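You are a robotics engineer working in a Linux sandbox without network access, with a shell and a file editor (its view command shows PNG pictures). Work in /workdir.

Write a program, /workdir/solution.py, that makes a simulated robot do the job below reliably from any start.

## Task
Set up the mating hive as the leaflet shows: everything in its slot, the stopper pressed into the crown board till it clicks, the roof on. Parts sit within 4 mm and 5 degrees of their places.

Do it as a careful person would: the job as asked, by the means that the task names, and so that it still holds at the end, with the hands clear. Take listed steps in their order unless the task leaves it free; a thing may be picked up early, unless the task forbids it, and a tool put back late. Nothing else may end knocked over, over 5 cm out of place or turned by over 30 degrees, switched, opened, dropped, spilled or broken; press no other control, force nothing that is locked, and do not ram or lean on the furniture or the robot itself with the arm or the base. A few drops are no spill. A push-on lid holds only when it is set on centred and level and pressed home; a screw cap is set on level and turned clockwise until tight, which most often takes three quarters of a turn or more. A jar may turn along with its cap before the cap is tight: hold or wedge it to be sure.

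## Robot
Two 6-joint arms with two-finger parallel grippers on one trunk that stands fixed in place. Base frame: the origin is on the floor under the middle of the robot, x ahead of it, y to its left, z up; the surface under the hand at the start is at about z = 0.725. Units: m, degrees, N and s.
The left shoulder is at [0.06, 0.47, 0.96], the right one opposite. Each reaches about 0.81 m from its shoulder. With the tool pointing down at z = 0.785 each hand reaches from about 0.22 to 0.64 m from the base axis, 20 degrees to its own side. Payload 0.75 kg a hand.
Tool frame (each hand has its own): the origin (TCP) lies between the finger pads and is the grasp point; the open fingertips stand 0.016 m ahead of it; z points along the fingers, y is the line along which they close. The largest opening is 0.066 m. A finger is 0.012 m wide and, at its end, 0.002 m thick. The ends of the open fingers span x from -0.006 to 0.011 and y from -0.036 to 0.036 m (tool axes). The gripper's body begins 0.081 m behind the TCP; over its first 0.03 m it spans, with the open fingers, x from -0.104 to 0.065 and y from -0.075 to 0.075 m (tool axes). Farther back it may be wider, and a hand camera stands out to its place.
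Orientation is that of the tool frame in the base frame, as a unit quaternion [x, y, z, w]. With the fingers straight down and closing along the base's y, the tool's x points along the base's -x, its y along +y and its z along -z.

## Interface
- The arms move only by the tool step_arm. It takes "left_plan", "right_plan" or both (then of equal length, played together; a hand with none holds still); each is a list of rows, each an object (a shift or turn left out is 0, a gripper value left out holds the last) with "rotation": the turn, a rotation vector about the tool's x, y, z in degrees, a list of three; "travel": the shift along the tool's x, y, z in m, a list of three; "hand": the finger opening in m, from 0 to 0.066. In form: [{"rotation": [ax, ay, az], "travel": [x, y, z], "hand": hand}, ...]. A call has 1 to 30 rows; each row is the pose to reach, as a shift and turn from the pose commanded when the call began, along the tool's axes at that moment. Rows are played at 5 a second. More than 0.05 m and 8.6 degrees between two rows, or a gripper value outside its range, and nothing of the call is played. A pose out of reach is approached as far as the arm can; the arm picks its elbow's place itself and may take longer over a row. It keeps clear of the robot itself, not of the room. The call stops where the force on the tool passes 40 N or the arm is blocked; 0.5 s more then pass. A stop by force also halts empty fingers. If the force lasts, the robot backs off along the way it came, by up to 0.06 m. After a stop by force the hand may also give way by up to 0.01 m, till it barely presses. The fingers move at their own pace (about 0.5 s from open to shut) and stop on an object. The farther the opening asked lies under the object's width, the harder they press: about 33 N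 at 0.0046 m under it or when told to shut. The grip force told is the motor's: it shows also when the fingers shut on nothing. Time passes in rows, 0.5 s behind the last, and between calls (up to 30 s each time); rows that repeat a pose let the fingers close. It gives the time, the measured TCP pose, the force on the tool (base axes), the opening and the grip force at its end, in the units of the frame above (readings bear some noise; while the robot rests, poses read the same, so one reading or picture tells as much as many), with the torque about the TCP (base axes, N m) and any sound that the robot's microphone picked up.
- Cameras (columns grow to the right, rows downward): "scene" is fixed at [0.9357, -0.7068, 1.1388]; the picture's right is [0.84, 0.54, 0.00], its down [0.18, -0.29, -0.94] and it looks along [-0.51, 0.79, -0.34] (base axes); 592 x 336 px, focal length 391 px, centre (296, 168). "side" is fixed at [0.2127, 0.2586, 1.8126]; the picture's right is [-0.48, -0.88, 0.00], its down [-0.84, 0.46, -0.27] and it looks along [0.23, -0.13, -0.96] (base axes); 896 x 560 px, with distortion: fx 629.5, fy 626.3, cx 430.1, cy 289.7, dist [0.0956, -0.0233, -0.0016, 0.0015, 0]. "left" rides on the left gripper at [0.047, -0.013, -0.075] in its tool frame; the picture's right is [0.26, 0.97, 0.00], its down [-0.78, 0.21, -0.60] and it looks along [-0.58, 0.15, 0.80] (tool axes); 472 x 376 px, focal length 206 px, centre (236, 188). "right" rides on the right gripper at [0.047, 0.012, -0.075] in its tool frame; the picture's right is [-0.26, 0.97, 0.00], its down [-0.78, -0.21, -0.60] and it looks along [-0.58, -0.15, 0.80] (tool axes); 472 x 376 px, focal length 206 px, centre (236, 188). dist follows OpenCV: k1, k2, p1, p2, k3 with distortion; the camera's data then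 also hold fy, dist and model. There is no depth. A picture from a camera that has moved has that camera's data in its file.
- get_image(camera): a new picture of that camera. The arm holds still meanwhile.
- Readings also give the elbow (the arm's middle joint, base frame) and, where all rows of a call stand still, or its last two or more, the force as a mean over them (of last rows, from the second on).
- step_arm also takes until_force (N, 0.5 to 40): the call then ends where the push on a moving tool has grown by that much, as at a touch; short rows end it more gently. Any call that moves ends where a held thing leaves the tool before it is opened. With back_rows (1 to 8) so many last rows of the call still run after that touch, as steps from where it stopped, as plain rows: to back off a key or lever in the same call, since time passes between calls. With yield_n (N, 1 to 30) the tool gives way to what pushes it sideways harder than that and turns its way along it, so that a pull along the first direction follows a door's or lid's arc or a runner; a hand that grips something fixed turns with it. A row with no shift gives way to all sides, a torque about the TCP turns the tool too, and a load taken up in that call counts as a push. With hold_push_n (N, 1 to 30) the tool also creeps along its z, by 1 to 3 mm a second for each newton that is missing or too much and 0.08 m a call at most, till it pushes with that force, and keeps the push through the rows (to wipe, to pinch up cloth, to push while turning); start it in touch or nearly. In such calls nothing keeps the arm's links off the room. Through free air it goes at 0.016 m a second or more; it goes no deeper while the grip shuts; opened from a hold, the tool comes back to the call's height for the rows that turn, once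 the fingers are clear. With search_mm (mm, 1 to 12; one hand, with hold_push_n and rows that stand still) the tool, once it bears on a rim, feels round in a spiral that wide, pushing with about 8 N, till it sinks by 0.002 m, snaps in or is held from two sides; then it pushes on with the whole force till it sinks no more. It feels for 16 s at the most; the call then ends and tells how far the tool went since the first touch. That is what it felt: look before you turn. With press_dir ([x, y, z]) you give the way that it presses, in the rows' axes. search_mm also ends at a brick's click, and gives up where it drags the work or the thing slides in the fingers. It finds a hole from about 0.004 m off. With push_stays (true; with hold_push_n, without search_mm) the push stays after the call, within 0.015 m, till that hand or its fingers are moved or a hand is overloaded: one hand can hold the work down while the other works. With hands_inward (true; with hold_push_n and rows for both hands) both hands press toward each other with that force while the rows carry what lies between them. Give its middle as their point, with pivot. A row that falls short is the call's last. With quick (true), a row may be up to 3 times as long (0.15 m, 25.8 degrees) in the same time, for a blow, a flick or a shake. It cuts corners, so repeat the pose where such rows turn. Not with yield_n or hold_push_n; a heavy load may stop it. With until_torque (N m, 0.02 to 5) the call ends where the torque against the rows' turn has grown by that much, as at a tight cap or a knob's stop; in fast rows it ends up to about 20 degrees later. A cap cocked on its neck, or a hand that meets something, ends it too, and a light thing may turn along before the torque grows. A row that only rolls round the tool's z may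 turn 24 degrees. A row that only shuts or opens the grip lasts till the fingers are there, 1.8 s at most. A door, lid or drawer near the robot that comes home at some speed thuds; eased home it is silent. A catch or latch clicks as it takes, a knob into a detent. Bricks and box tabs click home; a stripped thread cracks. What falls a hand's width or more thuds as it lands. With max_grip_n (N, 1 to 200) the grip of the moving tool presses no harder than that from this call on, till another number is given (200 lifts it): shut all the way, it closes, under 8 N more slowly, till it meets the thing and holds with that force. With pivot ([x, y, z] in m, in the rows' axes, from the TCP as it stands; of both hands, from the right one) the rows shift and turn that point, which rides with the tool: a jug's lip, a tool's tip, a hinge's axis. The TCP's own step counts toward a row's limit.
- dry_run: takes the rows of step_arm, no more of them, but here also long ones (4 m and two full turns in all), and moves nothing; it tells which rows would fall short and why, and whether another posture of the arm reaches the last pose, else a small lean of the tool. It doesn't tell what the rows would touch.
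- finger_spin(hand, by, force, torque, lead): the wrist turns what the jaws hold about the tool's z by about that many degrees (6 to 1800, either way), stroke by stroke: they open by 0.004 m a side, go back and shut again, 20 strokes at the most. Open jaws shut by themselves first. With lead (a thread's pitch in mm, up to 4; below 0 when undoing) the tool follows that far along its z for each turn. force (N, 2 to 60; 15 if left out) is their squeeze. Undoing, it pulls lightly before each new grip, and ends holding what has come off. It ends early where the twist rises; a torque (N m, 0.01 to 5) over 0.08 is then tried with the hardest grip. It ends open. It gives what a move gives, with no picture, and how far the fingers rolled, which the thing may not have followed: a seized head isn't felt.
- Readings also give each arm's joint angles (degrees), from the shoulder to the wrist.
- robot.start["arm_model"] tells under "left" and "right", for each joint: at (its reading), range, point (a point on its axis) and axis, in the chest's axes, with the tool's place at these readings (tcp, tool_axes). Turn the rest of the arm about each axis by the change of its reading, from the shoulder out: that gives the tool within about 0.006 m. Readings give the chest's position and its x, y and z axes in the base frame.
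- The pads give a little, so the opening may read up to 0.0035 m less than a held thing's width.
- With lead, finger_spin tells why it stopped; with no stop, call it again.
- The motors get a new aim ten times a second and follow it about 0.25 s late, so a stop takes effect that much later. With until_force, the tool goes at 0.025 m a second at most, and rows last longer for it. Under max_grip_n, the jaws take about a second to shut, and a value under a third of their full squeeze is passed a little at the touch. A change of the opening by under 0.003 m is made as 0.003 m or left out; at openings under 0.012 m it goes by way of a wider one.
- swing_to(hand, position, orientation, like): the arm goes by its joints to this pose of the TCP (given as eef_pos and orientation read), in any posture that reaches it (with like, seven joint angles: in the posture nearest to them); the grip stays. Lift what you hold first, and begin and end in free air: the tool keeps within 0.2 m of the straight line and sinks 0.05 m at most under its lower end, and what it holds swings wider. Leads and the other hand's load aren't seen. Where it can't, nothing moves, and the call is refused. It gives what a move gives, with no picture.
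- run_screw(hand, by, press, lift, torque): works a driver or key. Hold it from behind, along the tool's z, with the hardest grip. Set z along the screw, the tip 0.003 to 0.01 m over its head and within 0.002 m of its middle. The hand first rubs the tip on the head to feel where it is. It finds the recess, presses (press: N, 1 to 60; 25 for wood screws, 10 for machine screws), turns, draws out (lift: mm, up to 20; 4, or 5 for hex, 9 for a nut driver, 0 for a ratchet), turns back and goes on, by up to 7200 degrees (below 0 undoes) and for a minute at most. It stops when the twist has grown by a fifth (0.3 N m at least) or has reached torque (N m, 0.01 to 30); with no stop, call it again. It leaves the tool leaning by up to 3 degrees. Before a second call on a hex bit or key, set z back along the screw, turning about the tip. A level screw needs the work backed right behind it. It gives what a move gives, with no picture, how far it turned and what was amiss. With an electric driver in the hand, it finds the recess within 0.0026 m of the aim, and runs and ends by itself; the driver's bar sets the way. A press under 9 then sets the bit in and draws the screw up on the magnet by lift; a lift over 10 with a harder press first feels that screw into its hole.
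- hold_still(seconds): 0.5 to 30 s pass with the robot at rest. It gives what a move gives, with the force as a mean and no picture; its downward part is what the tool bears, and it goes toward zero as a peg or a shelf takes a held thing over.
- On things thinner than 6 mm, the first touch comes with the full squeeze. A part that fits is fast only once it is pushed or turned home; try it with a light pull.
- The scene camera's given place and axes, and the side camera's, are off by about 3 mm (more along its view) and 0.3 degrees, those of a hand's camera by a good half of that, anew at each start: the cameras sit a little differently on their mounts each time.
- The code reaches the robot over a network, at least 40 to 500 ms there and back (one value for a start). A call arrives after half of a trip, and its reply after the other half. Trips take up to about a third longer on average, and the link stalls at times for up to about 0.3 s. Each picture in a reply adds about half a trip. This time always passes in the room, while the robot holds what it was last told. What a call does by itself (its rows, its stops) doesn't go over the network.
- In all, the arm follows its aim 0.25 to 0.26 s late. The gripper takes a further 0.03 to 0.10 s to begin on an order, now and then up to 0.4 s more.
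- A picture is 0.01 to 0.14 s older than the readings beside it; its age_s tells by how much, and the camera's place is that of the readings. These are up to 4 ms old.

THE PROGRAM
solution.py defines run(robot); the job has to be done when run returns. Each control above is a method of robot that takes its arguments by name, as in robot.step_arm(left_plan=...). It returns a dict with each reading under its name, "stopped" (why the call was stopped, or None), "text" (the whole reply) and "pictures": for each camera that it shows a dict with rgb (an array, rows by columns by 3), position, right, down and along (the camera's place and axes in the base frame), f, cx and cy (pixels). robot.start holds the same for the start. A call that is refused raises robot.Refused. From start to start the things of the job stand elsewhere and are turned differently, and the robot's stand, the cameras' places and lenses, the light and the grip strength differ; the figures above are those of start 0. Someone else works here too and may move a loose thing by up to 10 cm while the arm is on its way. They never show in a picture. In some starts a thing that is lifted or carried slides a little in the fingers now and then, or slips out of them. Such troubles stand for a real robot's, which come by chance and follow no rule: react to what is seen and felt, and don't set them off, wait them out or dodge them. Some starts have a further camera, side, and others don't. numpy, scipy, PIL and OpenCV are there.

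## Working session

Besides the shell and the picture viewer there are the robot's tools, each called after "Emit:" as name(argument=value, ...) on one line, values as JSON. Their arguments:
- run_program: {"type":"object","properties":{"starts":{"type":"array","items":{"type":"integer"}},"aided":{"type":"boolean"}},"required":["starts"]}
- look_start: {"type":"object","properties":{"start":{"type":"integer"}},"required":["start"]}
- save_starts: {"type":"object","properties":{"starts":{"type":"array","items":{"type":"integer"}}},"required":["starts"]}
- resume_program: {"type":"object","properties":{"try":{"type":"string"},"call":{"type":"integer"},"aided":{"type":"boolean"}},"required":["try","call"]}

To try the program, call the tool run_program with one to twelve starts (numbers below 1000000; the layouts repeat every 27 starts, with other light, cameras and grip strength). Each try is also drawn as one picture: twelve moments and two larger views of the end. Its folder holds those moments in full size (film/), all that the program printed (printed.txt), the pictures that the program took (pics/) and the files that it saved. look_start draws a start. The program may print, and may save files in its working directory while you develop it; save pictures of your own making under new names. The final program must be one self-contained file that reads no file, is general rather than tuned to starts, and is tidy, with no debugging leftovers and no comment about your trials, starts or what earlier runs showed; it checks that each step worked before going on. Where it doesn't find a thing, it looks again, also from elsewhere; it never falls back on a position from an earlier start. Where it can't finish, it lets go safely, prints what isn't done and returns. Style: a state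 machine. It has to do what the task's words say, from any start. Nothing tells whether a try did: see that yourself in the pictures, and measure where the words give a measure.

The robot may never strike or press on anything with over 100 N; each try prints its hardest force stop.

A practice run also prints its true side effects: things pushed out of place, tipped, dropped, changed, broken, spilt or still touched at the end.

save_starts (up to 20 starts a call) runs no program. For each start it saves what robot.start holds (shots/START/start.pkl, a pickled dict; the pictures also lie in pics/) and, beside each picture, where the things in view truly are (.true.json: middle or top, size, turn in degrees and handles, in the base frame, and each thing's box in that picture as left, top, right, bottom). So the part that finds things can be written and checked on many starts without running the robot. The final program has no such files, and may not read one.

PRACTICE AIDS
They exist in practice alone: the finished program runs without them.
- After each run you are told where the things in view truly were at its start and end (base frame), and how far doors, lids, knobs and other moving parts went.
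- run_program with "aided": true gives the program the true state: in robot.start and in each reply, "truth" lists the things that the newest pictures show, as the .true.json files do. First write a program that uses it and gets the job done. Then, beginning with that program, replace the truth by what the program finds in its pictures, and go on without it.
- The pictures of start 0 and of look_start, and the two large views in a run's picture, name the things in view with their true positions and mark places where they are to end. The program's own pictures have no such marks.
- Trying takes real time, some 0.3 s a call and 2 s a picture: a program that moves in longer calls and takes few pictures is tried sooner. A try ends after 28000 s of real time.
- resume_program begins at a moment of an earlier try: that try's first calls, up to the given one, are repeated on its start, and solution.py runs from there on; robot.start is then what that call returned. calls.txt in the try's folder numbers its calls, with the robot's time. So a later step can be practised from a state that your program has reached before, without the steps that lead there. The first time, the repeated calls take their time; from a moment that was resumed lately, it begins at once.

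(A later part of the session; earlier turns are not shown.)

Emit:
run_program(starts=[1025,1032,1030,1035,1036,1037,1038,1039,1040,1041,1042,1043], aided=true)

```text
start 1025: the program ran to its end; ended at 858 s after 272 calls; force stops 0; side effects: none; picture: runs/057_start1025/film.png
truly, at the start (base frame, m): mating hive middle [0.496, -0.024, 0.784], turned 88.0 degrees; fondant feeder middle [0.312, 0.008, 0.773], turned -32.0 degrees; comb frame middle [0.523, -0.186, 0.781], turned -88.0 degrees; comb frame middle [0.525, -0.23, 0.781], turned -88.0 degrees; comb frame middle [0.526, -0.274, 0.781], turned -88.0 degrees; comb frame middle [0.528, -0.318, 0.781], turned -88.0 degrees; queen excluder middle [0.529, -0.358, 0.786], turned -88.0 degrees; entrance slide middle [0.584, -0.415, 0.73], turned 133.0 degrees; crown board middle [0.639, 0.326, 0.736], turned 92.0 degrees; hive roof middle [0.328, 0.301, 0.758], turned -87.0 degrees; stopper middle [0.384, -0.426, 0.736], turned 75.0 degrees; slide holder middle [0.36, -0.3, 0.741], turned 0.0 degrees; frame holder middle [0.526, -0.27, 0.738], turned -88.0 degrees
truly, at the end (base frame, m): mating hive middle [0.392, -0.086, 0.784], turned 59.0 degrees; fondant feeder middle [0.312, 0.008, 0.773], turned -32.0 degrees; comb frame middle [0.523, -0.186, 0.781], turned -88.0 degrees; comb frame middle [0.525, -0.23, 0.781], turned -88.0 degrees; comb frame middle [0.526, -0.274, 0.781], turned -88.0 degrees; comb frame middle [0.528, -0.318, 0.781], turned -88.0 degrees; queen excluder middle [0.529, -0.358, 0.786], turned -88.0 degrees; entrance slide middle [0.306, -0.388, 0.73], turned -147.0 degrees; crown board middle [0.639, 0.326, 0.736], turned 92.0 degrees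; hive roof middle [0.328, 0.301, 0.758], turned -87.0 degrees; stopper middle [0.384, -0.426, 0.736], turned 75.0 degrees; slide holder middle [0.36, -0.3, 0.741], turned 0.0 degrees; frame holder middle [0.526, -0.27, 0.738], turned -88.0 degrees
Not done: entrance slide, queen excluder, fondant feeder, comb frame 1 x1 |  272   858s END placed [] real 1119s

start 1032: the program ran to its end; ended at 1277 s after 590 calls; force stops 0; side effects: none; picture: runs/057_start1032/film.png
truly, at the start (base frame, m): mating hive middle [0.354, 0.055, 0.784], turned 28.0 degrees; fondant feeder middle [0.248, -0.155, 0.773], turned -87.0 degrees; comb frame middle [0.477, -0.127, 0.781], turned -93.0 degrees; comb frame middle [0.475, -0.171, 0.781], turned -93.0 degrees; comb frame middle [0.473, -0.215, 0.781], turned -93.0 degrees; comb frame middle [0.471, -0.259, 0.781], turned -93.0 degrees; queen excluder middle [0.469, -0.299, 0.786], turned -93.0 degrees; entrance slide middle [0.268, -0.355, 0.73], turned 151.0 degrees; crown board middle [0.524, 0.316, 0.736], turned -90.0 degrees; hive roof middle [0.308, 0.359, 0.758], turned -80.0 degrees; stopper middle [0.524, -0.397, 0.736], turned 123.0 degrees; slide holder middle [0.31, -0.25, 0.741], turned 0.0 degrees; frame holder middle [0.473, -0.21, 0.738], turned -93.0 degrees; leaflet middle [0.724, 0.049, 0.858], turned -93.0 degrees
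truly, at the end (base frame, m): mating hive middle [0.326, 0.019, 0.784], turned 126.0 degrees; fondant feeder middle [0.27, 0.077, 0.785], turned 126.0 degrees; comb frame middle [0.326, 0.0, 0.793], turned 126.0 degrees; comb frame middle [0.306, 0.03, 0.793], turned 126.0 degrees; comb frame middle [0.346, -0.028, 0.793], turned 126.0 degrees; comb frame middle [0.367, -0.056, 0.793], turned 126.0 degrees; queen excluder middle [0.289, 0.05, 0.786], turned -54.0 degrees; entrance slide middle [0.404, 0.026, 0.765], turned 126.0 degrees; crown board middle [0.317, 0.012, 0.848], turned 126.0 degrees; hive roof middle [0.316, 0.012, 0.862], turned -54.0 degrees; stopper middle [0.317, 0.012, 0.848], turned -97.0 degrees; slide holder middle [0.31, -0.25, 0.741], turned 0.0 degrees; frame holder middle [0.473, -0.21, 0.738], turned -93.0 degrees
The hive is set up x1 |  590  1276s END placed ['slide', 'exclud', 'feeder', 'fr1', 'fr2', 'fr3', 'fr4', 'board', 'stoppe', 'roof'] real 1213s

start 1030: the program ran to its end; ended at 1230 s after 526 calls; force stops 0; side effects: none; picture: runs/057_start1030/film.png
truly, at the start (base frame, m): mating hive middle [0.39, 0.046, 0.784], turned -74.0 degrees; fondant feeder middle [0.261, -0.139, 0.773], turned -81.0 degrees; comb frame middle [0.468, -0.153, 0.781], turned -102.0 degrees; comb frame middle [0.459, -0.196, 0.781], turned -102.0 degrees; comb frame middle [0.449, -0.239, 0.781], turned -102.0 degrees; comb frame middle [0.44, -0.282, 0.781], turned -102.0 degrees; queen excluder middle [0.431, -0.321, 0.786], turned -102.0 degrees; entrance slide middle [0.236, -0.268, 0.734], turned 172.0 degrees; crown board middle [0.551, 0.346, 0.736], turned -61.0 degrees; hive roof middle [0.32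, 0.356, 0.758], turned 84.0 degrees; stopper middle [0.428, -0.425, 0.736], turned 171.0 degrees; frame holder middle [0.45, -0.234, 0.738], turned -102.0 degrees; slide holder middle [0.268, -0.293, 0.741], turned -22.0 degrees; leaflet middle [0.681, -0.043, 0.858], turned -87.0 degrees; syrup bottle middle [0.79, -0.48, 0.855], turned -78.0 degrees
truly, at the end (base frame, m): mating hive middle [0.334, -0.006, 0.784], turned -176.0 degrees; fondant feeder middle [0.255, -0.023, 0.785], turned 4.0 degrees; comb frame middle [0.349, -0.015, 0.793], turned -176.0 degrees; comb frame middle [0.315, -0.019, 0.793], turned -176.0 degrees; comb frame middle [0.384, -0.014, 0.793], turned -175.0 degrees; comb frame middle [0.419, -0.011, 0.793], turned 4.0 degrees; queen excluder middle [0.289, -0.02, 0.786], turned -175.0 degrees; entrance slide middle [0.58, -0.421, 0.736], turned 63.0 degrees; crown board middle [0.551, 0.346, 0.736], turned -61.0 degrees; hive roof middle [0.32, 0.356, 0.758], turned 84.0 degrees; stopper middle [0.428, -0.425, 0.736], turned 171.0 degrees; slide holder middle [0.278, -0.297, 0.741], turned -18.0 degrees; frame holder middle [0.45, -0.234, 0.738], turned -102.0 degrees
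Trouble: the right arm was stopped (stopped in row 5 (right hand): the x1; Trouble: no way to take the entrance slide x4; Trouble: the entrance slide is not between the fingers x6; Not done: entrance slide, crown board, stopper, hive roof x1 |  526  1230s END placed ['exclud', 'feeder', 'fr1', 'fr2', 'fr3', 'fr4'] real 1543s

start 1035: the program ran to its end; ended at 1266 s after 630 calls; force stops 0; side effects: none; picture: runs/057_start1035/film.png
truly, at the start (base frame, m): mating hive middle [0.47, 0.098, 0.784], turned -89.0 degrees; fondant feeder middle [0.382, -0.082, 0.773], turned 68.0 degrees; comb frame middle [0.555, -0.129, 0.781], turned -87.0 degrees; comb frame middle [0.557, -0.173, 0.781], turned -87.0 degrees; comb frame middle [0.559, -0.217, 0.781], turned -87.0 degrees; comb frame middle [0.56, -0.261, 0.781], turned -87.0 degrees; queen excluder middle [0.562, -0.3, 0.786], turned -87.0 degrees; entrance slide middle [0.35, 0.061, 0.73], turned 42.0 degrees; crown board middle [0.561, 0.456, 0.736], turned 89.0 degrees; hive roof middle [0.354, 0.393, 0.758], turned -88.0 degrees; stopper middle [0.309, -0.317, 0.736], turned -58.0 degrees; slide holder middle [0.36, -0.2, 0.741], turned 0.0 degrees; frame holder middle [0.558, -0.212, 0.738], turned -87.0 degrees; leaflet middle [0.758, 0.033, 0.858], turned -86.0 degrees
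truly, at the end (base frame, m): mating hive middle [0.476, 0.081, 0.784], turned -62.0 degrees; fondant feeder middle [0.522, 0.016, 0.785], turned 117.0 degrees; comb frame middle [0.479, 0.099, 0.793], turned -63.0 degrees; comb frame middle [0.494, 0.067, 0.793], turned -62.0 degrees; comb frame middle [0.462, 0.131, 0.793], turned -63.0 degrees; comb frame middle [0.447, 0.162, 0.793], turned -62.0 degrees; queen excluder middle [0.506, 0.045, 0.786], turned -62.0 degrees; entrance slide middle [0.397, 0.086, 0.765], turned -62.0 degrees; crown board middle [0.485, 0.085, 0.848], turned 118.0 degrees; hive roof middle [0.484, 0.088, 0.862], turned -63.0 degrees; stopper middle [0.485, 0.085, 0.848], turned 38.0 degrees; slide holder middle [0.36, -0.2, 0.741], turned 0.0 degrees
The hive is set up x1 |  630  1266s END placed ['slide', 'exclud', 'feeder', 'fr1', 'fr2', 'fr3', 'fr4', 'board', 'stoppe', 'roof'] real 1184s

start 1036: the program ran to its end; ended at 1381 s after 683 calls; force stops 1, the hardest at 40 N; side effects: none; picture: runs/057_start1036/film.png
truly, at the start (base frame, m): mating hive middle [0.378, 0.063, 0.784], turned 86.0 degrees; fondant feeder middle [0.313, -0.149, 0.773], turned -84.0 degrees; comb frame middle [0.499, -0.15, 0.781], turned -84.0 degrees; comb frame middle [0.504, -0.194, 0.781], turned -84.0 degrees; comb frame middle [0.509, -0.237, 0.781], turned -84.0 degrees; comb frame middle [0.513, -0.281, 0.781], turned -84.0 degrees; queen excluder middle [0.518, -0.321, 0.786], turned -84.0 degrees; entrance slide middle [0.582, -0.059, 0.73], turned -115.0 degrees; crown board middle [0.56, 0.361, 0.736], turned -98.0 degrees; hive roof middle [0.354, 0.367, 0.758], turned -73.0 degrees; stopper middle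 [0.644, -0.315, 0.736], turned 108.0 degrees; slide holder middle [0.36, -0.25, 0.741], turned 0.0 degrees; frame holder middle [0.508, -0.233, 0.738], turned -84.0 degrees
truly, at the end (base frame, m): mating hive middle [0.352, 0.099, 0.784], turned -24.0 degrees; fondant feeder middle [0.428, 0.077, 0.785], turned -25.0 degrees; comb frame middle [0.343, 0.117, 0.793], turned -24.0 degrees; comb frame middle [0.375, 0.101, 0.793], turned -25.0 degrees; comb frame middle [0.312, 0.131, 0.793], turned -24.0 degrees; comb frame middle [0.28, 0.144, 0.793], turned -24.0 degrees; queen excluder middle [0.399, 0.09, 0.786], turned -24.0 degrees; entrance slide middle [0.288, 0.055, 0.765], turned -24.0 degrees; crown board middle [0.355, 0.11, 0.848], turned -24.0 degrees; hive roof middle [0.357, 0.109, 0.862], turned 156.0 degrees; stopper middle [0.355, 0.11, 0.848], turned 143.0 degrees; slide holder middle [0.36, -0.25, 0.741], turned 0.0 degrees; frame holder middle [0.508, -0.233, 0.738], turned -84.0 degrees
Trouble: the fingers met something on their way to the fondant feeder x1; Trouble: the left arm was stopped (stopped in row 8 (left hand): the h x1; Trouble: the left arm was stopped (stopped in row 6 (left hand): the f x1; The hive is set up x1 |  683  1381s END placed ['slide', 'exclud', 'feeder', 'fr1', 'fr2', 'fr3', 'fr4', 'board', 'stoppe', 'roof'] real 1363s

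start 1037: the program ran to its end; ended at 1084 s after 543 calls; force stops 0; side effects: none; picture: runs/057_start1037/film.png
truly, at the start (base frame, m): mating hive middle [0.448, 0.038, 0.784], turned -107.0 degrees; fondant feeder middle [0.363, -0.374, 0.773], turned 156.0 degrees; comb frame middle [0.539, -0.181, 0.781], turned -84.0 degrees; comb frame middle [0.543, -0.225, 0.781], turned -84.0 degrees; comb frame middle [0.548, -0.269, 0.781], turned -84.0 degrees; comb frame middle [0.552, -0.312, 0.781], turned -84.0 degrees; queen excluder middle [0.556, -0.352, 0.786], turned -84.0 degrees; entrance slide middle [0.635, -0.033, 0.73], turned -70.0 degrees; crown board middle [0.604, 0.334, 0.736], turned 101.0 degrees; hive roof middle [0.415, 0.323, 0.758], turned -95.0 degrees; stopper middle [0.329, -0.191, 0.736], turned 101.0 degrees; slide holder middle [0.41, -0.25, 0.741], turned 0.0 degrees; frame holder middle [0.547, -0.264, 0.738], turned -84.0 degrees
truly, at the end (base frame, m): mating hive middle [0.383, -0.01, 0.784], turned -88.0 degrees; fondant feeder middle [0.396, -0.09, 0.785], turned -88.0 degrees; comb frame middle [0.394, 0.005, 0.793], turned -88.0 degrees; comb frame middle [0.395, -0.03, 0.793], turned -88.0 degrees; comb frame middle [0.393, 0.039, 0.793], turned -88.0 degrees; comb frame middle [0.392, 0.074, 0.793], turned -88.0 degrees; queen excluder middle [0.395, -0.055, 0.786], turned -88.0 degrees; entrance slide middle [0.315, 0.028, 0.765], turned -88.0 degrees; crown board middle [0.394, -0.01, 0.848], turned 92.0 degrees; hive roof middle [0.395, -0.011, 0.862], turned 91.0 degrees; stopper middle [0.394, -0.01, 0.848], turned -13.0 degrees; slide holder middle [0.41, -0.25, 0.741], turned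 0.0 degrees; frame holder middle [0.547, -0.264, 0.738], turned -84.0 degrees
The hive is set up x1 |  543  1084s END placed ['slide', 'exclud', 'feeder', 'fr1', 'fr2', 'fr3', 'fr4', 'board', 'stoppe', 'roof'] real 1196s

start 1038: the program ran to its end; ended at 956 s after 558 calls; force stops 1, the hardest at 40 N; side effects: none; picture: runs/057_start1038/film.png
truly, at the start (base frame, m): mating hive middle [0.531, 0.07, 0.784], turned 8.0 degrees; fondant feeder middle [0.385, -0.108, 0.773], turned -101.0 degrees; comb frame middle [0.537, -0.113, 0.781], turned -77.0 degrees; comb frame middle [0.547, -0.156, 0.781], turned -77.0 degrees; comb frame middle [0.557, -0.199, 0.781], turned -77.0 degrees; comb frame middle [0.566, -0.241, 0.781], turned -77.0 degrees; queen excluder middle [0.575, -0.28, 0.786], turned -77.0 degrees; entrance slide middle [0.409, -0.374, 0.73], turned -124.0 degrees; crown board middle [0.585, 0.376, 0.736], turned -93.0 degrees; hive roof middle [0.402, 0.403, 0.758], turned 85.0 degrees; stopper middle [0.412, -0.315, 0.736], turned -140.0 degrees; slide holder middle [0.41, -0.2, 0.741], turned 0.0 degrees; frame holder middle [0.556, -0.194, 0.738], turned -77.0 degrees
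truly, at the end (base frame, m): mating hive middle [0.427, 0.071, 0.784], turned 146.0 degrees; fondant feeder middle [0.355, 0.107, 0.785], turned -34.0 degrees; comb frame middle [0.434, 0.054, 0.793], turned -34.0 degrees; comb frame middle [0.405, 0.073, 0.793], turned -34.0 degrees; comb frame middle [0.462, 0.034, 0.793], turned -34.0 degrees; comb frame middle [0.49, 0.013, 0.793], turned -34.0 degrees; queen excluder middle [0.382, 0.088, 0.786], turned -34.0 degrees; entrance slide middle [0.498, 0.103, 0.765], turned 146.0 degrees; crown board middle [0.421, 0.061, 0.848], turned 146.0 degrees; hive roof middle [0.42, 0.06, 0.862], turned -34.0 degrees; stopper middle [0.421, 0.061, 0.848], turned 72.0 degrees; slide holder middle [0.41, -0.2, 0.741], turned 0.0 degrees
Trouble: the left arm was stopped (stopped in row 7 (left hand): the f x1; The hive is set up x1 |  558   956s END placed ['slide', 'exclud', 'feeder', 'fr1', 'fr2', 'fr3', 'fr4', 'board', 'stoppe', 'roof'] real 983s

start 1039: the program ran to its end; ended at 1042 s after 547 calls; force stops 0; side effects: none; picture: runs/057_start1039/film.png
truly, at the start (base frame, m): mating hive middle [0.356, 0.075, 0.784], turned -93.0 degrees; fondant feeder middle [0.404, -0.394, 0.773], turned -62.0 degrees; comb frame middle [0.47, -0.102, 0.781], turned -90.0 degrees; comb frame middle [0.47, -0.146, 0.781], turned -90.0 degrees; comb frame middle [0.47, -0.19, 0.781], turned -90.0 degrees; comb frame middle [0.469, -0.234, 0.781], turned -90.0 degrees; queen excluder middle [0.469, -0.273, 0.786], turned -90.0 degrees; entrance slide middle [0.264, -0.214, 0.73], turned 179.0 degrees; crown board middle [0.511, 0.344, 0.736], turned 85.0 degrees; hive roof middle [0.308,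 0.407, 0.758], turned 75.0 degrees; stopper middle [0.572, -0.131, 0.736], turned 23.0 degrees; slide holder middle [0.22, -0.167, 0.741], turned 0.0 degrees; frame holder middle [0.47, -0.185, 0.738], turned -90.0 degrees
truly, at the end (base frame, m): mating hive middle [0.343, 0.039, 0.784], turned -172.0 degrees; fondant feeder middle [0.266, 0.016, 0.785], turned -172.0 degrees; comb frame middle [0.359, 0.029, 0.793], turned 8.0 degrees; comb frame middle [0.325, 0.026, 0.793], turned 8.0 degrees; comb frame middle [0.394, 0.034, 0.793], turned 8.0 degrees; comb frame middle [0.429, 0.04, 0.793], turned 8.0 degrees; queen excluder middle [0.299, 0.021, 0.786], turned -172.0 degrees; crown board middle [0.344, 0.028, 0.848], turned -172.0 degrees; hive roof middle [0.345, 0.027, 0.862], turned 8.0 degrees; frame holder middle [0.47, -0.185, 0.738], turned -90.0 degrees; slide holder middle [0.22, -0.167, 0.741], turned 0.0 degrees
The hive is set up x1 |  547  1042s END placed ['slide', 'exclud', 'feeder', 'fr1', 'fr2', 'fr3', 'fr4', 'board', 'stoppe', 'roof'] real 1133s

start 1040: the program ran to its end; ended at 1107 s after 567 calls; force stops 0; side effects: none; picture: runs/057_start1040/film.png
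truly, at the start (base frame, m): mating hive middle [0.471, -0.036, 0.784], turned -88.0 degrees; fondant feeder middle [0.311, -0.113, 0.773], turned 150.0 degrees; comb frame middle [0.559, -0.246, 0.781], turned -92.0 degrees; comb frame middle [0.558, -0.29, 0.781], turned -92.0 degrees; comb frame middle [0.557, -0.334, 0.781], turned -92.0 degrees; comb frame middle [0.556, -0.378, 0.781], turned -92.0 degrees; queen excluder middle [0.555, -0.418, 0.786], turned -92.0 degrees; entrance slide middle [0.302, -0.327, 0.746], turned -32.0 degrees; crown board middle [0.646, 0.278, 0.736], turned 60.0 degrees; hive roof middle [0.358, 0.273, 0.758], turned -84.0 degrees; stopper middle [0.401, -0.425, 0.736], turned 124.0 degrees; slide holder middle [0.29, -0.28, 0.741], turned 33.0 degrees; frame holder middle [0.557, -0.329, 0.738], turned -92.0 degrees
truly, at the end (base frame, m): mating hive middle [0.378, 0.037, 0.784], turned 164.0 degrees; fondant feeder middle [0.299, 0.049, 0.785], turned -16.0 degrees; comb frame middle [0.389, 0.022, 0.793], turned -16.0 degrees; comb frame middle [0.355, 0.032, 0.793], turned -16.0 degrees; comb frame middle [0.423, 0.014, 0.793], turned -16.0 degrees; comb frame middle [0.456, 0.005, 0.793], turned -16.0 degrees; queen excluder middle [0.331, 0.04, 0.786], turned -16.0 degrees; entrance slide middle [0.434, 0.091, 0.765], turned 164.0 degrees; crown board middle [0.375, 0.026, 0.848], turned -16.0 degrees; hive roof middle [0.375, 0.027, 0.862], turned 165.0 degrees; stopper middle [0.375, 0.026, 0.848], turned 51.0 degrees; slide holder middle [0.29, -0.28, 0.741], turned 33.0 degrees; frame holder middle [0.557, -0.329, 0.738], turned -92.0 degrees
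Trouble: not where it was: stopper x1; The hive is set up x1 |  567  1107s END placed ['slide', 'exclud', 'feeder', 'fr1', 'fr2', 'fr3', 'fr4', 'board', 'stoppe', 'roof'] real 1155s

start 1041: the program ran to its end; ended at 1273 s after 665 calls; force stops 0; side effects: none; picture: runs/057_start1041/film.png
truly, at the start (base frame, m): mating hive middle [0.462, 0.028, 0.784], turned 178.0 degrees; fondant feeder middle [0.358, -0.14, 0.773], turned -39.0 degrees; comb frame middle [0.502, -0.155, 0.781], turned -81.0 degrees; comb frame middle [0.509, -0.198, 0.781], turned -81.0 degrees; comb frame middle [0.516, -0.242, 0.781], turned -81.0 degrees; comb frame middle [0.522, -0.285, 0.781], turned -81.0 degrees; queen excluder middle [0.529, -0.325, 0.786], turned -81.0 degrees; entrance slide middle [0.31, -0.453, 0.73], turned 10.0 degrees; crown board middle [0.558, 0.292, 0.736], turned -105.0 degrees; hive roof middle [0.343, 0.313, 0.758], turned -104.0 degrees; stopper middle [0.532, -0.384, 0.736], turned 77.0 degrees; slide holder middle [0.36, -0.3, 0.741], turned 0.0 degrees; frame holder middle [0.515, -0.237, 0.738], turned -81.0 degrees; leaflet middle [0.754, -0.106, 0.858], turned -84.0 degrees
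truly, at the end (base frame, m): mating hive middle [0.352, 0.026, 0.784], turned 164.0 degrees; fondant feeder middle [0.273, 0.038, 0.785], turned 164.0 degrees; comb frame middle [0.364, 0.012, 0.793], turned -16.0 degrees; comb frame middle [0.329, 0.021, 0.793], turned 164.0 degrees; comb frame middle [0.397, 0.002, 0.793], turned -16.0 degrees; comb frame middle [0.429, -0.008, 0.793], turned 164.0 degrees; queen excluder middle [0.305, 0.028, 0.786], turned -16.0 degrees; entrance slide middle [0.409, 0.08, 0.765], turned 164.0 degrees; crown board middle [0.349, 0.015, 0.848], turned 164.0 degrees; hive roof middle [0.348, 0.014, 0.862], turned 164.0 degrees; stopper middle [0.349, 0.015, 0.848], turned -18.0 degrees; slide holder middle [0.36, -0.3, 0.741], turned 0.0 degrees; frame holder middle [0.515, -0.237, 0.738], turned -81.0 degrees
Trouble: the stopper did not click x1; Trouble: the stopper is not in its place x1; Trouble: not where it was: hive roof x1; The hive is set up x1 |  665  1272s END placed ['slide', 'exclud', 'feeder', 'fr1', 'fr2', 'fr3', 'fr4', 'board', 'stoppe', 'roof'] real 1208s

start 1042: the program ran to its end; ended at 1625 s after 693 calls; force stops 0; side effects: none; picture: runs/057_start1042/film.png
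truly, at the start (base frame, m): mating hive middle [0.454, 0.155, 0.784], turned -82.0 degrees; fondant feeder middle [0.305, 0.083, 0.773], turned 170.0 degrees; comb frame middle [0.463, -0.033, 0.781], turned -80.0 degrees; comb frame middle [0.471, -0.076, 0.781], turned -80.0 degrees; comb frame middle [0.479, -0.12, 0.781], turned -80.0 degrees; comb frame middle [0.487, -0.163, 0.781], turned -80.0 degrees; queen excluder middle [0.494, -0.202, 0.786], turned -80.0 degrees; entrance slide middle [0.262, -0.074, 0.73], turned -147.0 degrees; crown board middle [0.496, 0.462, 0.736], turned -106.0 degrees; hive roof middle [0.305, 0.46, 0.758], turned -86.0 degrees; stopper middle [0.294, -0.263, 0.736], turned 27.0 degrees; slide holder middle [0.31, -0.15, 0.741], turned 0.0 degrees; frame holder middle [0.478, -0.115, 0.738], turned -80.0 degrees; leaflet middle [0.725, 0.086, 0.858], turned -81.0 degrees
truly, at the end (base frame, m): mating hive middle [0.358, 0.049, 0.784], turned 11.0 degrees; fondant feeder middle [0.435, 0.076, 0.785], turned 11.0 degrees; comb frame middle [0.341, 0.057, 0.793], turned 12.0 degrees; comb frame middle [0.376, 0.064, 0.793], turned 11.0 degrees; comb frame middle [0.306, 0.049, 0.793], turned 11.0 degrees; comb frame middle [0.273, 0.042, 0.793], turned 12.0 degrees; queen excluder middle [0.402, 0.068, 0.786], turned -169.0 degrees; entrance slide middle [0.332, -0.025, 0.765], turned 11.0 degrees; crown board middle [0.356, 0.059, 0.848], turned -168.0 degrees; hive roof middle [0.356, 0.059, 0.862], turned -169.0 degrees; stopper middle [0.356, 0.059, 0.848], turned -62.0 degrees; slide holder middle [0.31, -0.15, 0.741], turned 0.0 degrees
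Trouble: not where it was: mating hive x1; Trouble: not where it was: queen excluder x3; The hive is set up x1 |  693  1625s END placed ['slide', 'exclud', 'feeder', 'fr1', 'fr2', 'fr3', 'fr4', 'board', 'stoppe', 'roof'] real 1708s

start 1043: the program ran to its end; ended at 1033 s after 555 calls; force stops 0; side effects: none; picture: runs/057_start1043/film.png
truly, at the start (base frame, m): mating hive middle [0.373, -0.035, 0.784], turned -170.0 degrees; fondant feeder middle [0.261, -0.201, 0.773], turned -96.0 degrees; comb frame middle [0.498, -0.195, 0.781], turned -102.0 degrees; comb frame middle [0.489, -0.238, 0.781], turned -102.0 degrees; comb frame middle [0.479, -0.281, 0.781], turned -102.0 degrees; comb frame middle [0.47, -0.324, 0.781], turned -102.0 degrees; queen excluder middle [0.462, -0.363, 0.786], turned -102.0 degrees; entrance slide middle [0.44, -0.433, 0.73], turned -130.0 degrees; crown board middle [0.465, 0.207, 0.736], turned -104.0 degrees; hive roof middle [0.276, 0.276, 0.758], turned -92.0 degrees; stopper middle [0.232, -0.38, 0.736], turned -12.0 degrees; frame holder middle [0.48, -0.277, 0.738], turned -102.0 degrees; slide holder middle [0.31, -0.3, 0.741], turned 0.0 degrees; syrup bottle middle [0.79, -0.53, 0.855], turned -78.0 degrees
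truly, at the end (base frame, m): mating hive middle [0.375, -0.036, 0.784], turned -170.0 degrees; fondant feeder middle [0.298, -0.06, 0.785], turned 10.0 degrees; comb frame middle [0.391, -0.044, 0.793], turned -170.0 degrees; comb frame middle [0.357, -0.049, 0.793], turned -170.0 degrees; comb frame middle [0.426, -0.039, 0.793], turned -171.0 degrees; comb frame middle [0.459, -0.033, 0.793], turned -170.0 degrees; queen excluder middle [0.331, -0.054, 0.786], turned -170.0 degrees; entrance slide middle [0.402, 0.037, 0.765], turned -170.0 degrees; crown board middle [0.378, -0.047, 0.848], turned 10.0 degrees; hive roof middle [0.377, -0.045, 0.862], turned -170.0 degrees; stopper middle [0.378, -0.047, 0.848], turned -119.0 degrees; slide holder middle [0.31, -0.3, 0.741], turned 0.0 degrees; frame holder middle [0.48, -0.277, 0.738], turned -102.0 degrees
The hive is set up x1 |  555  1033s END placed ['slide', 'exclud', 'feeder', 'fr1', 'fr2', 'fr3', 'fr4', 'board', 'stoppe', 'roof'] real 1140s
```

```bash
cd /workdir/runs; cat 057_start1025/log.txt | cut -c1-230 | head -230
```

```text
   3     4s spot mating hive 1 True 0.64/290 [ 0.52 -0.02  0.78] 0.5s hive[20.  7.  0.] y+3 t0/0
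   3     4s spot crown board 1 True 0.67/144 [0.64 0.34 0.74] 0.2s board[ 3. 15.  0.] y+3 t0/0
   5    10s match l hive 0.61/228 board 0.62/151  0.2s hive[18.  8.  0.] y+1 t0/0 board[10. 12.  0.] y+1 t0/0
   7    16s match l hive 0.61/123 board 0.64/109  0.1s hive[19.  7.  0.] y+2 t0/0 board[10. 11.  0.] y+1 t0/0
   7    16s spot hive roof 1 True 0.76/186 [0.34 0.31 0.76] 0.3s roof[11.  5. -0.] y+1 t0/0
   9    24s match l hive 0.61/135 roof 0.59/194 board 0.57/104  0.2s hive[19.  8.  0.] y+1 t0/0 roof[12.  5. -0.] y+1 t0/0
  11    29s match l hive 0.47/186 roof 0.51/88 board 0.62/151  0.2s hive[19.  8.  0.] y+1 t0/0 roof[12.  5. -0.] y+1 t0/0
  15    40s match r hive 0.66/359 roof 0.70/22  0.3s hive[ 6. -0.  0.] y-1 t0/0 roof[13.  2. -0.] y-1 t0/0
  17    47s match r hive 0.60/246 roof 0.74/55 board 0.58/69  0.3s hive[6. 2. 0.] y-0 t0/0 roof[10.  3. -0.] y-1 t0/0
  19    56s match r hive 0.56/144  0.1s hive[7. 3. 0.] y-0 t0/0 roof[10.  4. -0.] y-1 t0/0
  21    65s match r hive 0.50/156 roof 0.68/87 board 0.56/37  0.3s hive[6. 1. 0.] y+0 t0/0 roof[ 8.  0. -0.] y-1 t0/0
  23    72s match r hive 0.42/236 roof 0.52/67 board 0.56/66  0.3s hive[6. 1. 0.] y+0 t0/0 roof[ 8. -0. -0.] y-1 t0/0
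  24    80s spot mating hive 10 True 0.64/890 [ 0.5  -0.03  0.78] 2.6s hive[ 7. -1.  0.] y-0 t0/0
  24    80s spot leaflet 10 True 0.46/246 [ 0.76 -0.1   0.86] 1.2s 
  24    80s spot frame holder 10 True 0.44/311 [ 0.53 -0.27  0.74] 6.4s holder[ 5. -1.  0.] y-0 t0/0
  24    80s spot fondant feeder 10 True 0.67/167 [0.32 0.01 0.77] 1.2s feeder[ 6. -1.  0.] y-0 t0/0
  24    80s spot slide holder 10 True 0.64/219 [ 0.36 -0.3   0.74] 1.4s holder[ 5. -1.  0.] y-0 t0/0
  24    80s spot stopper 10 True 0.59/73 [ 0.39 -0.43  0.74] 0.9s stoppe[ 5. -1.  0.] y-48 t0/0
  24    80s spot entrance slide 10 True 0.39/146 [ 0.59 -0.42  0.73] 6.9s slide[ 4. -3.  0.] y-1 t113/64
  26   106s match r leafle 0.72/49 holder 0.50/132 stoppe 0.56/54 exclud 0.34/86 fr4 0.62/33  0.4s hive[ 6. -2.  0.] y+0 t0/0 roof[ 8. -2. -0.] y-1 t0/0
  28   111s match r leafle 0.38/115 holder 0.45/102 exclud 0.60/116 fr1 0.74/36 fr2 0.75/136 fr3 0.78/145 fr4 0.57/71  0.6s hive[ 6. -2.  0.] y+0 t0/0 roof[ 8. -2. -0.] y-1 t0/0
  28   111s spot entrance slide 2 True 0.49/139 [ 0.58 -0.42  0.73] 5.4s slide[ 1. -4.  1.] y+0 t64/64
  28   111s ALL hive[ 6. -2.  0.] y+0 t0/0 roof[ 8. -2. -0.] y-1 t0/0 holder[ 2. -5.  0.] y-0 t0/0 board[ 8. -2.  0.] y-0 t0/0 feeder[ 6. -1.  0.] y-0 t0/0 holder[ 5. -1.  0.] y-0 t0/0 slide[ 1. -4.  1.] y+0 t64/64 stoppe[ 1. -3. 
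Sliding the hive within reach
  28   111s take right mating hive tilt 0 q [ 45.  44.  71.   0.  65. -43.] w 14.0
  30   127s match r hive 0.55/604 feeder 0.55/47 fr1 0.43/69  0.5s hive[ 7. -0.  0.] y+0 t0/0 feeder[7. 1. 0.] y-0 t0/0
  33   133s match r hive 0.51/512  0.3s hive[ 7. -1.  0.] y+0 t0/0
  35   138s    lower True [-0.4 -0.4 -0.1] miss 0.6 F [0.1, 0.1, 1.1]
  36   140s    width 13.8
  38   143s match r hive 0.42/208  0.3s hive[ 7. -0. -1.] y+0 t0/1
  40   148s match r hive 0.44/207  0.2s hive[ 6. -0.  0.] y-0 t0/0
  48   166s match r hive 0.69/705  0.3s hive[ 6. -1.  0.] y+0 t0/0
Taking the entrance slide
  48   166s take right entrance slide tilt 50 q [  -7.   45.  102.   96.   36. -135.] w 50.0
  51   180s match r holder 0.48/229 slide 0.34/147 exclud 0.46/41 fr2 0.56/41 fr3 0.63/23  0.5s holder[ 5. -1.  0.] y-0 t0/0 slide[ 3. -4.  2.] y-0 t64/64
  53   183s match r slide 0.71/176  0.1s slide[ 3. -4.  2.] y-0 t64/64
  56   190s    lower True [-0.5  0.4  0.2] miss 0.7 F [-0.5, 0.1, -3.4]
  57   192s    width 48.8
  60   198s match r slide 0.69/153  0.1s slide[ 3. -3.  2.] y-0 t64/63
Laying it where it is easier to take
  72   233s match r slide 0.51/101  0.1s slide[ 3. -2.  1.] y-1 t64/64
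Pushing the entrance slide to where it is easier to take
  75   246s match r holder 0.68/150 slide 0.39/128 stoppe 0.53/46  0.3s holder[ 5. -2.  0.] y-0 t0/0 slide[ 4. -2.  2.] y-1 t64/64
  78   251s match r slide 0.50/168  0.1s slide[ 4. -2.  2.] y-1 t64/64
  82   260s    lower True [-0.5 -0.4 -0.2] miss 0.9 F [-0.4, -0.1, 0.8]
  88   273s match r holder 0.66/19 holder 0.69/183 stoppe 0.45/22  0.4s hive[ 7. -1.  0.] y+0 t0/0 roof[ 8. -2. -0.] y-1 t0/0
  90   278s match r hive 0.45/25 holder 0.43/8 holder 0.67/170 stoppe 0.45/23  0.5s hive[ 6. -1.  0.] y+0 t0/0 roof[ 8. -2. -0.] y-1 t0/0
  90   278s spot entrance slide 2 True 0.48/118 [ 0.3  -0.43  0.73] 6.9s slide[ 4. -1.  1.] y-0 t64/64
Taking the entrance slide
  90   278s take right entrance slide tilt 26 q [ 27.  22. 139. -44.  36. 150.] w 50.0
  92   295s match r slide 0.28/177 stoppe 0.66/63  0.2s holder[ 5. -1.  0.] y-0 t0/0 slide[ 4. -1.  2.] y-0 t64/64
  94   299s match r slide 0.53/158  0.1s slide[ 4. -1.  2.] y+0 t64/64
  98   308s    lower True [-0.3 -0.5  0.1] miss 0.7 F [0.5, 0.5, 2.4]
  99   309s    width 48.8
 102   314s match r slide 0.70/137  0.2s slide[ 4. -1.  1.] y+0 t64/64
Laying it where it is easier to take
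 113   346s match r slide 0.56/189  0.1s slide[ 5. -0.  1.] y-0 t65/64
Pushing the entrance slide to where it is easier to take
 115   357s match r holder 0.50/133 slide 0.36/100  0.2s holder[ 5. -1.  0.] y-0 t0/0 slide[ 5. -1.  1.] y-0 t65/64
 118   362s match r slide 0.50/157  0.1s slide[ 5. -1.  1.] y-0 t64/64
 120   367s    lower True [0.2 0.7 0.6] miss 0.8 F [1.3, 0.3, 1.7]
 126   381s match r hive 0.39/57 holder 0.65/45 holder 0.65/145 stoppe 0.39/31  0.5s hive[ 7. -1.  0.] y-0 t0/0 roof[ 8. -2. -0.] y-1 t0/0
 128   385s match r holder 0.53/144 stoppe 0.49/17  0.3s hive[ 7. -1.  0.] y-0 t0/0 roof[ 8. -2. -0.] y-1 t0/0
 128   385s spot entrance slide 2 True 0.51/130 [ 0.27 -0.41  0.73] 6.3s slide[ 5. -0.  1.] y-1 t64/64
Pushing the entrance slide to where it is easier to take
 130   403s match r holder 0.66/190 slide 0.38/68  0.2s holder[5. 0. 0.] y-0 t0/0 slide[ 4. -1.  2.] y-0 t65/64
 133   408s match r slide 0.51/45  0.1s slide[ 4. -1.  2.] y-1 t64/64
 137   417s    lower True [-0.5 -0.6 -0. ] miss 0.8 F [0.3, 0.4, 0.0]
 143   430s match r hive 0.55/141 roof 0.47/4 holder 0.41/126 feeder 0.61/21 holder 0.64/68 stoppe 0.50/41 exclud 0.60/46 fr4 0.47/12  0.6s hive[ 7. -1.  0.] y-0 t0/0 roof[ 7. -7. -0.] y+1 t0/0
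 145   436s match r holder 0.59/128 holder 0.64/76 stoppe 0.51/42 exclud 0.47/27 fr4 0.43/10  0.5s hive[ 7. -1.  0.] y-0 t0/0 roof[ 7. -7. -0.] y+1 t0/0
 145   436s spot entrance slide 2 True 0.50/116 [ 0.27 -0.44  0.73] 6.0s slide[ 4. -1.  1.] y-1 t64/64
Taking the entrance slide
 145   436s take right entrance slide tilt 26 q [-11.  22. 141.  35.  38.  22.] w 50.0
 148   456s match r holder 0.72/44 slide 0.46/103 stoppe 0.59/29  0.2s holder[ 7. -0.  0.] y-0 t0/0 slide[ 5. -2.  3.] y-0 t64/64
 150   460s match r slide 0.38/165  0.1s slide[ 5. -3.  2.] y-0 t64/64
 152   465s    lower True [ 0.3 -0.2  1.3] miss 0.7 F [0.8, -0.7, 2.0]
 153   467s    width 48.8
 156   471s match r slide 0.50/158  0.1s slide[ 5. -3.  2.] y-1 t64/64
Laying it where it is easier to take
 166   498s match r slide 0.39/171  0.1s slide[ 6. -1.  2.] y-0 t64/64
Pushing the entrance slide to where it is easier to take
 168   510s match r holder 0.69/129 slide 0.34/87  0.2s holder[ 6. -1.  0.] y+0 t0/0 slide[ 6. -1.  2.] y-0 t64/64
 171   515s match r slide 0.28/11  0.1s slide[ 6. -1.  2.] y-0 t64/64
 176   526s    lower True [-0.1  0.1 -0.3] miss 0.3 F [0.9, 0.0, 0.3]
 182   538s match r holder 0.48/68 holder 0.46/25 stoppe 0.51/29 exclud 0.60/22  0.3s hive[ 7. -1.  0.] y-0 t0/0 roof[ 6. -7. -0.] y+1 t0/0
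 184   544s match r holder 0.57/193 stoppe 0.63/38 exclud 0.47/29  0.4s hive[ 7. -1.  0.] y-0 t0/0 roof[ 6. -7. -0.] y+1 t0/0
 184   544s spot entrance slide 2 False  [ 0.3  -0.44  0.73] 6.1s 
 186   554s match r holder 0.44/36 holder 0.62/36 stoppe 0.51/43 exclud 0.57/25 fr4 0.47/2  0.4s hive[ 7. -1.  0.] y-0 t0/0 roof[ 6. -7. -0.] y+1 t0/0
 186   554s spot entrance slide 3 True 0.43/205 [ 0.31 -0.44  0.73] 8.6s slide[ 5. -1.  1.] y-0 t64/64
Pushing the entrance slide to where it is easier to take
 188   575s match r holder 0.71/220 slide 0.38/92 stoppe 0.53/43  0.3s holder[ 5. -1.  0.] y-0 t0/0 slide[ 5. -2.  0.] y-0 t64/64
 191   581s match r slide 0.57/134  0.1s slide[ 5. -1.  1.] y-0 t63/64
 193   586s    lower True [-0.4  0.9  0.3] miss 1.1 F [-3.3, 0.2, 1.6]
 199   598s match r hive 0.59/27 leafle 0.43/51 holder 0.49/66 holder 0.64/23 stoppe 0.61/33 exclud 0.50/58 fr4 0.46/16  0.5s hive[ 7. -1.  0.] y-0 t0/0 roof[ 6. -7. -0.] y+1 t0/0
 201   604s match r hive 0.51/90 holder 0.54/41 stoppe 0.58/30  0.4s hive[ 6. -1.  0.] y-0 t0/0 roof[ 6. -7. -0.] y+1 t0/0
 201   604s spot entrance slide 2 True 0.48/118 [ 0.29 -0.44  0.73] 6.9s slide[ 4. -1.  1.] y-1 t64/64
Pushing the entrance slide to where it is easier to take
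 203   629s match r holder 0.11/3 slide 0.48/82 stoppe 0.71/43  0.2s holder[ 5. -1.  0.] y-0 t0/0 slide[ 4. -1.  0.] y-1 t64/64
 206   634s match r slide 0.38/111  0.1s slide[ 4. -1.  0.] y-1 t64/64
 208   640s    lower True [-1.1 -0.4 -0.2] miss 1.2 F [1.5, 0.1, 1.9]
 214   654s match r hive 0.54/320 roof 0.50/17 holder 0.36/83 feeder 0.60/23 holder 0.70/106 stoppe 0.50/37 exclud 0.08/4  0.8s hive[ 7. -1.  0.] y-0 t0/0 roof[ 8. -8. -0.] y-1 t0/0
 216   659s match r hive 0.62/109 holder 0.58/164 holder 0.63/49 stoppe 0.48/41 exclud 0.42/32 fr2 0.20/4 fr3 0.54/14 fr4 0.54/21  0.6s hive[ 7. -1.  0.] y-0 t0/0 roof[ 8. -7. -0.] y-1 t0/0
 216   659s spot entrance slide 2 True 0.47/140 [ 0.28 -0.41  0.73] 6.9s slide[ 5. -1.  1.] y-1 t64/64
Pushing the entrance slide to where it is easier to take
 218   685s match r holder 0.57/148 slide 0.40/117  0.2s holder[ 5. -1.  0.] y-0 t0/0 slide[ 4. -1.  2.] y-1 t64/64
 221   690s match r slide 0.56/168  0.1s slide[ 4. -1.  2.] y-1 t64/64
 224   697s    lower True [ 0.3 -0.6 -0.1] miss 0.8 F [0.1, -0.4, -3.1]
 230   710s match r hive 0.63/93 holder 0.51/147 feeder 0.56/12 stoppe 0.58/39 exclud 0.50/22 fr3 0.51/40 fr4 0.56/52  1.1s hive[ 6. -1.  0.] y-0 t0/0 roof[ 7. -7. -0.] y-1 t0/0
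 232   715s match r hive 0.64/23 holder 0.58/139 stoppe 0.49/45  0.4s hive[ 6. -1.  0.] y-0 t0/0 roof[ 7. -7. -0.] y-1 t0/0
 232   715s spot entrance slide 2 True 0.46/161 [ 0.29 -0.43  0.73] 7.5s slide[ 4. -0.  1.] y-0 t64/64
Pushing the entrance slide to where it is easier to take
 235   748s match r slide 0.37/128 stoppe 0.46/47  0.2s holder[ 5. -1.  0.] y-0 t0/0 slide[ 4. -0.  2.] y-0 t64/64
 238   754s match r slide 0.58/131  0.1s slide[ 4. -1.  2.] y-0 t63/64
 240   759s    lower True [ 0.4 -0.8  1.3] miss 1.1 F [0.6, -0.4, 1.9]
 246   772s match r holder 0.51/32 holder 0.63/73 stoppe 0.51/40 exclud 0.36/4  0.5s hive[ 6. -1.  0.] y-0 t0/0 roof[ 7. -8. -0.] y-1 t0/0
 248   777s match r holder 0.48/35 holder 0.60/116 fr4 0.53/4  0.4s hive[ 6. -1.  0.] y-0 t0/0 roof[ 7. -8. -0.] y-1 t0/0
 248   777s spot entrance slide 2 False  [ 0.27 -0.41  0.73] 7.4s 
 250   791s match r hive 0.62/76 leafle 0.42/94 holder 0.59/131 holder 0.77/92 stoppe 0.73/33 exclud 0.55/19 fr1 0.39/33 fr2 0.41/31 fr3 0.39/41 fr4 0.52/44  1.2s hive[ 4. -1.  0.] y+0 t0/0 roof[ 7. -8. -0.] y-1 t0/0
 250   791s spot entrance slide 3 True 0.45/201 [ 0.27 -0.41  0.73] 9.9s slide[ 4. -1.  1.] y-0 t64/64
Taking the entrance slide
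 250   791s take right entrance slide tilt 26 q [ 24.  26. 132.  -9.  48.  -8.] w 50.0
 252   808s match r holder 0.65/156 slide 0.37/103 stoppe 0.54/19  0.3s holder[ 4. -1.  0.] y+0 t0/0 slide[ 4. -1.  2.] y-0 t64/64
 254   811s match r slide 0.37/165  0.1s slide[ 4. -1.  2.] y-0 t64/64
 257   818s    lower True [ 0.2  0.2 -0.1] miss 0.5 F [0.7, 0.6, 1.7]
 258   820s    width 48.8
 261   824s match r slide 0.62/159  0.1s slide[ 5. -1.  1.] y+1 t64/63
Laying it where it is easier to take
 271   853s match r slide 0.36/164  0.1s slide[ 4. -2.  1.] y-0 t64/64
Not done: entrance slide, queen excluder, fondant feeder, comb frame 1, comb frame 2, comb frame 3, comb frame 4, crown board, stopper, hive roof
 272   858s END placed [] real 1119s
```

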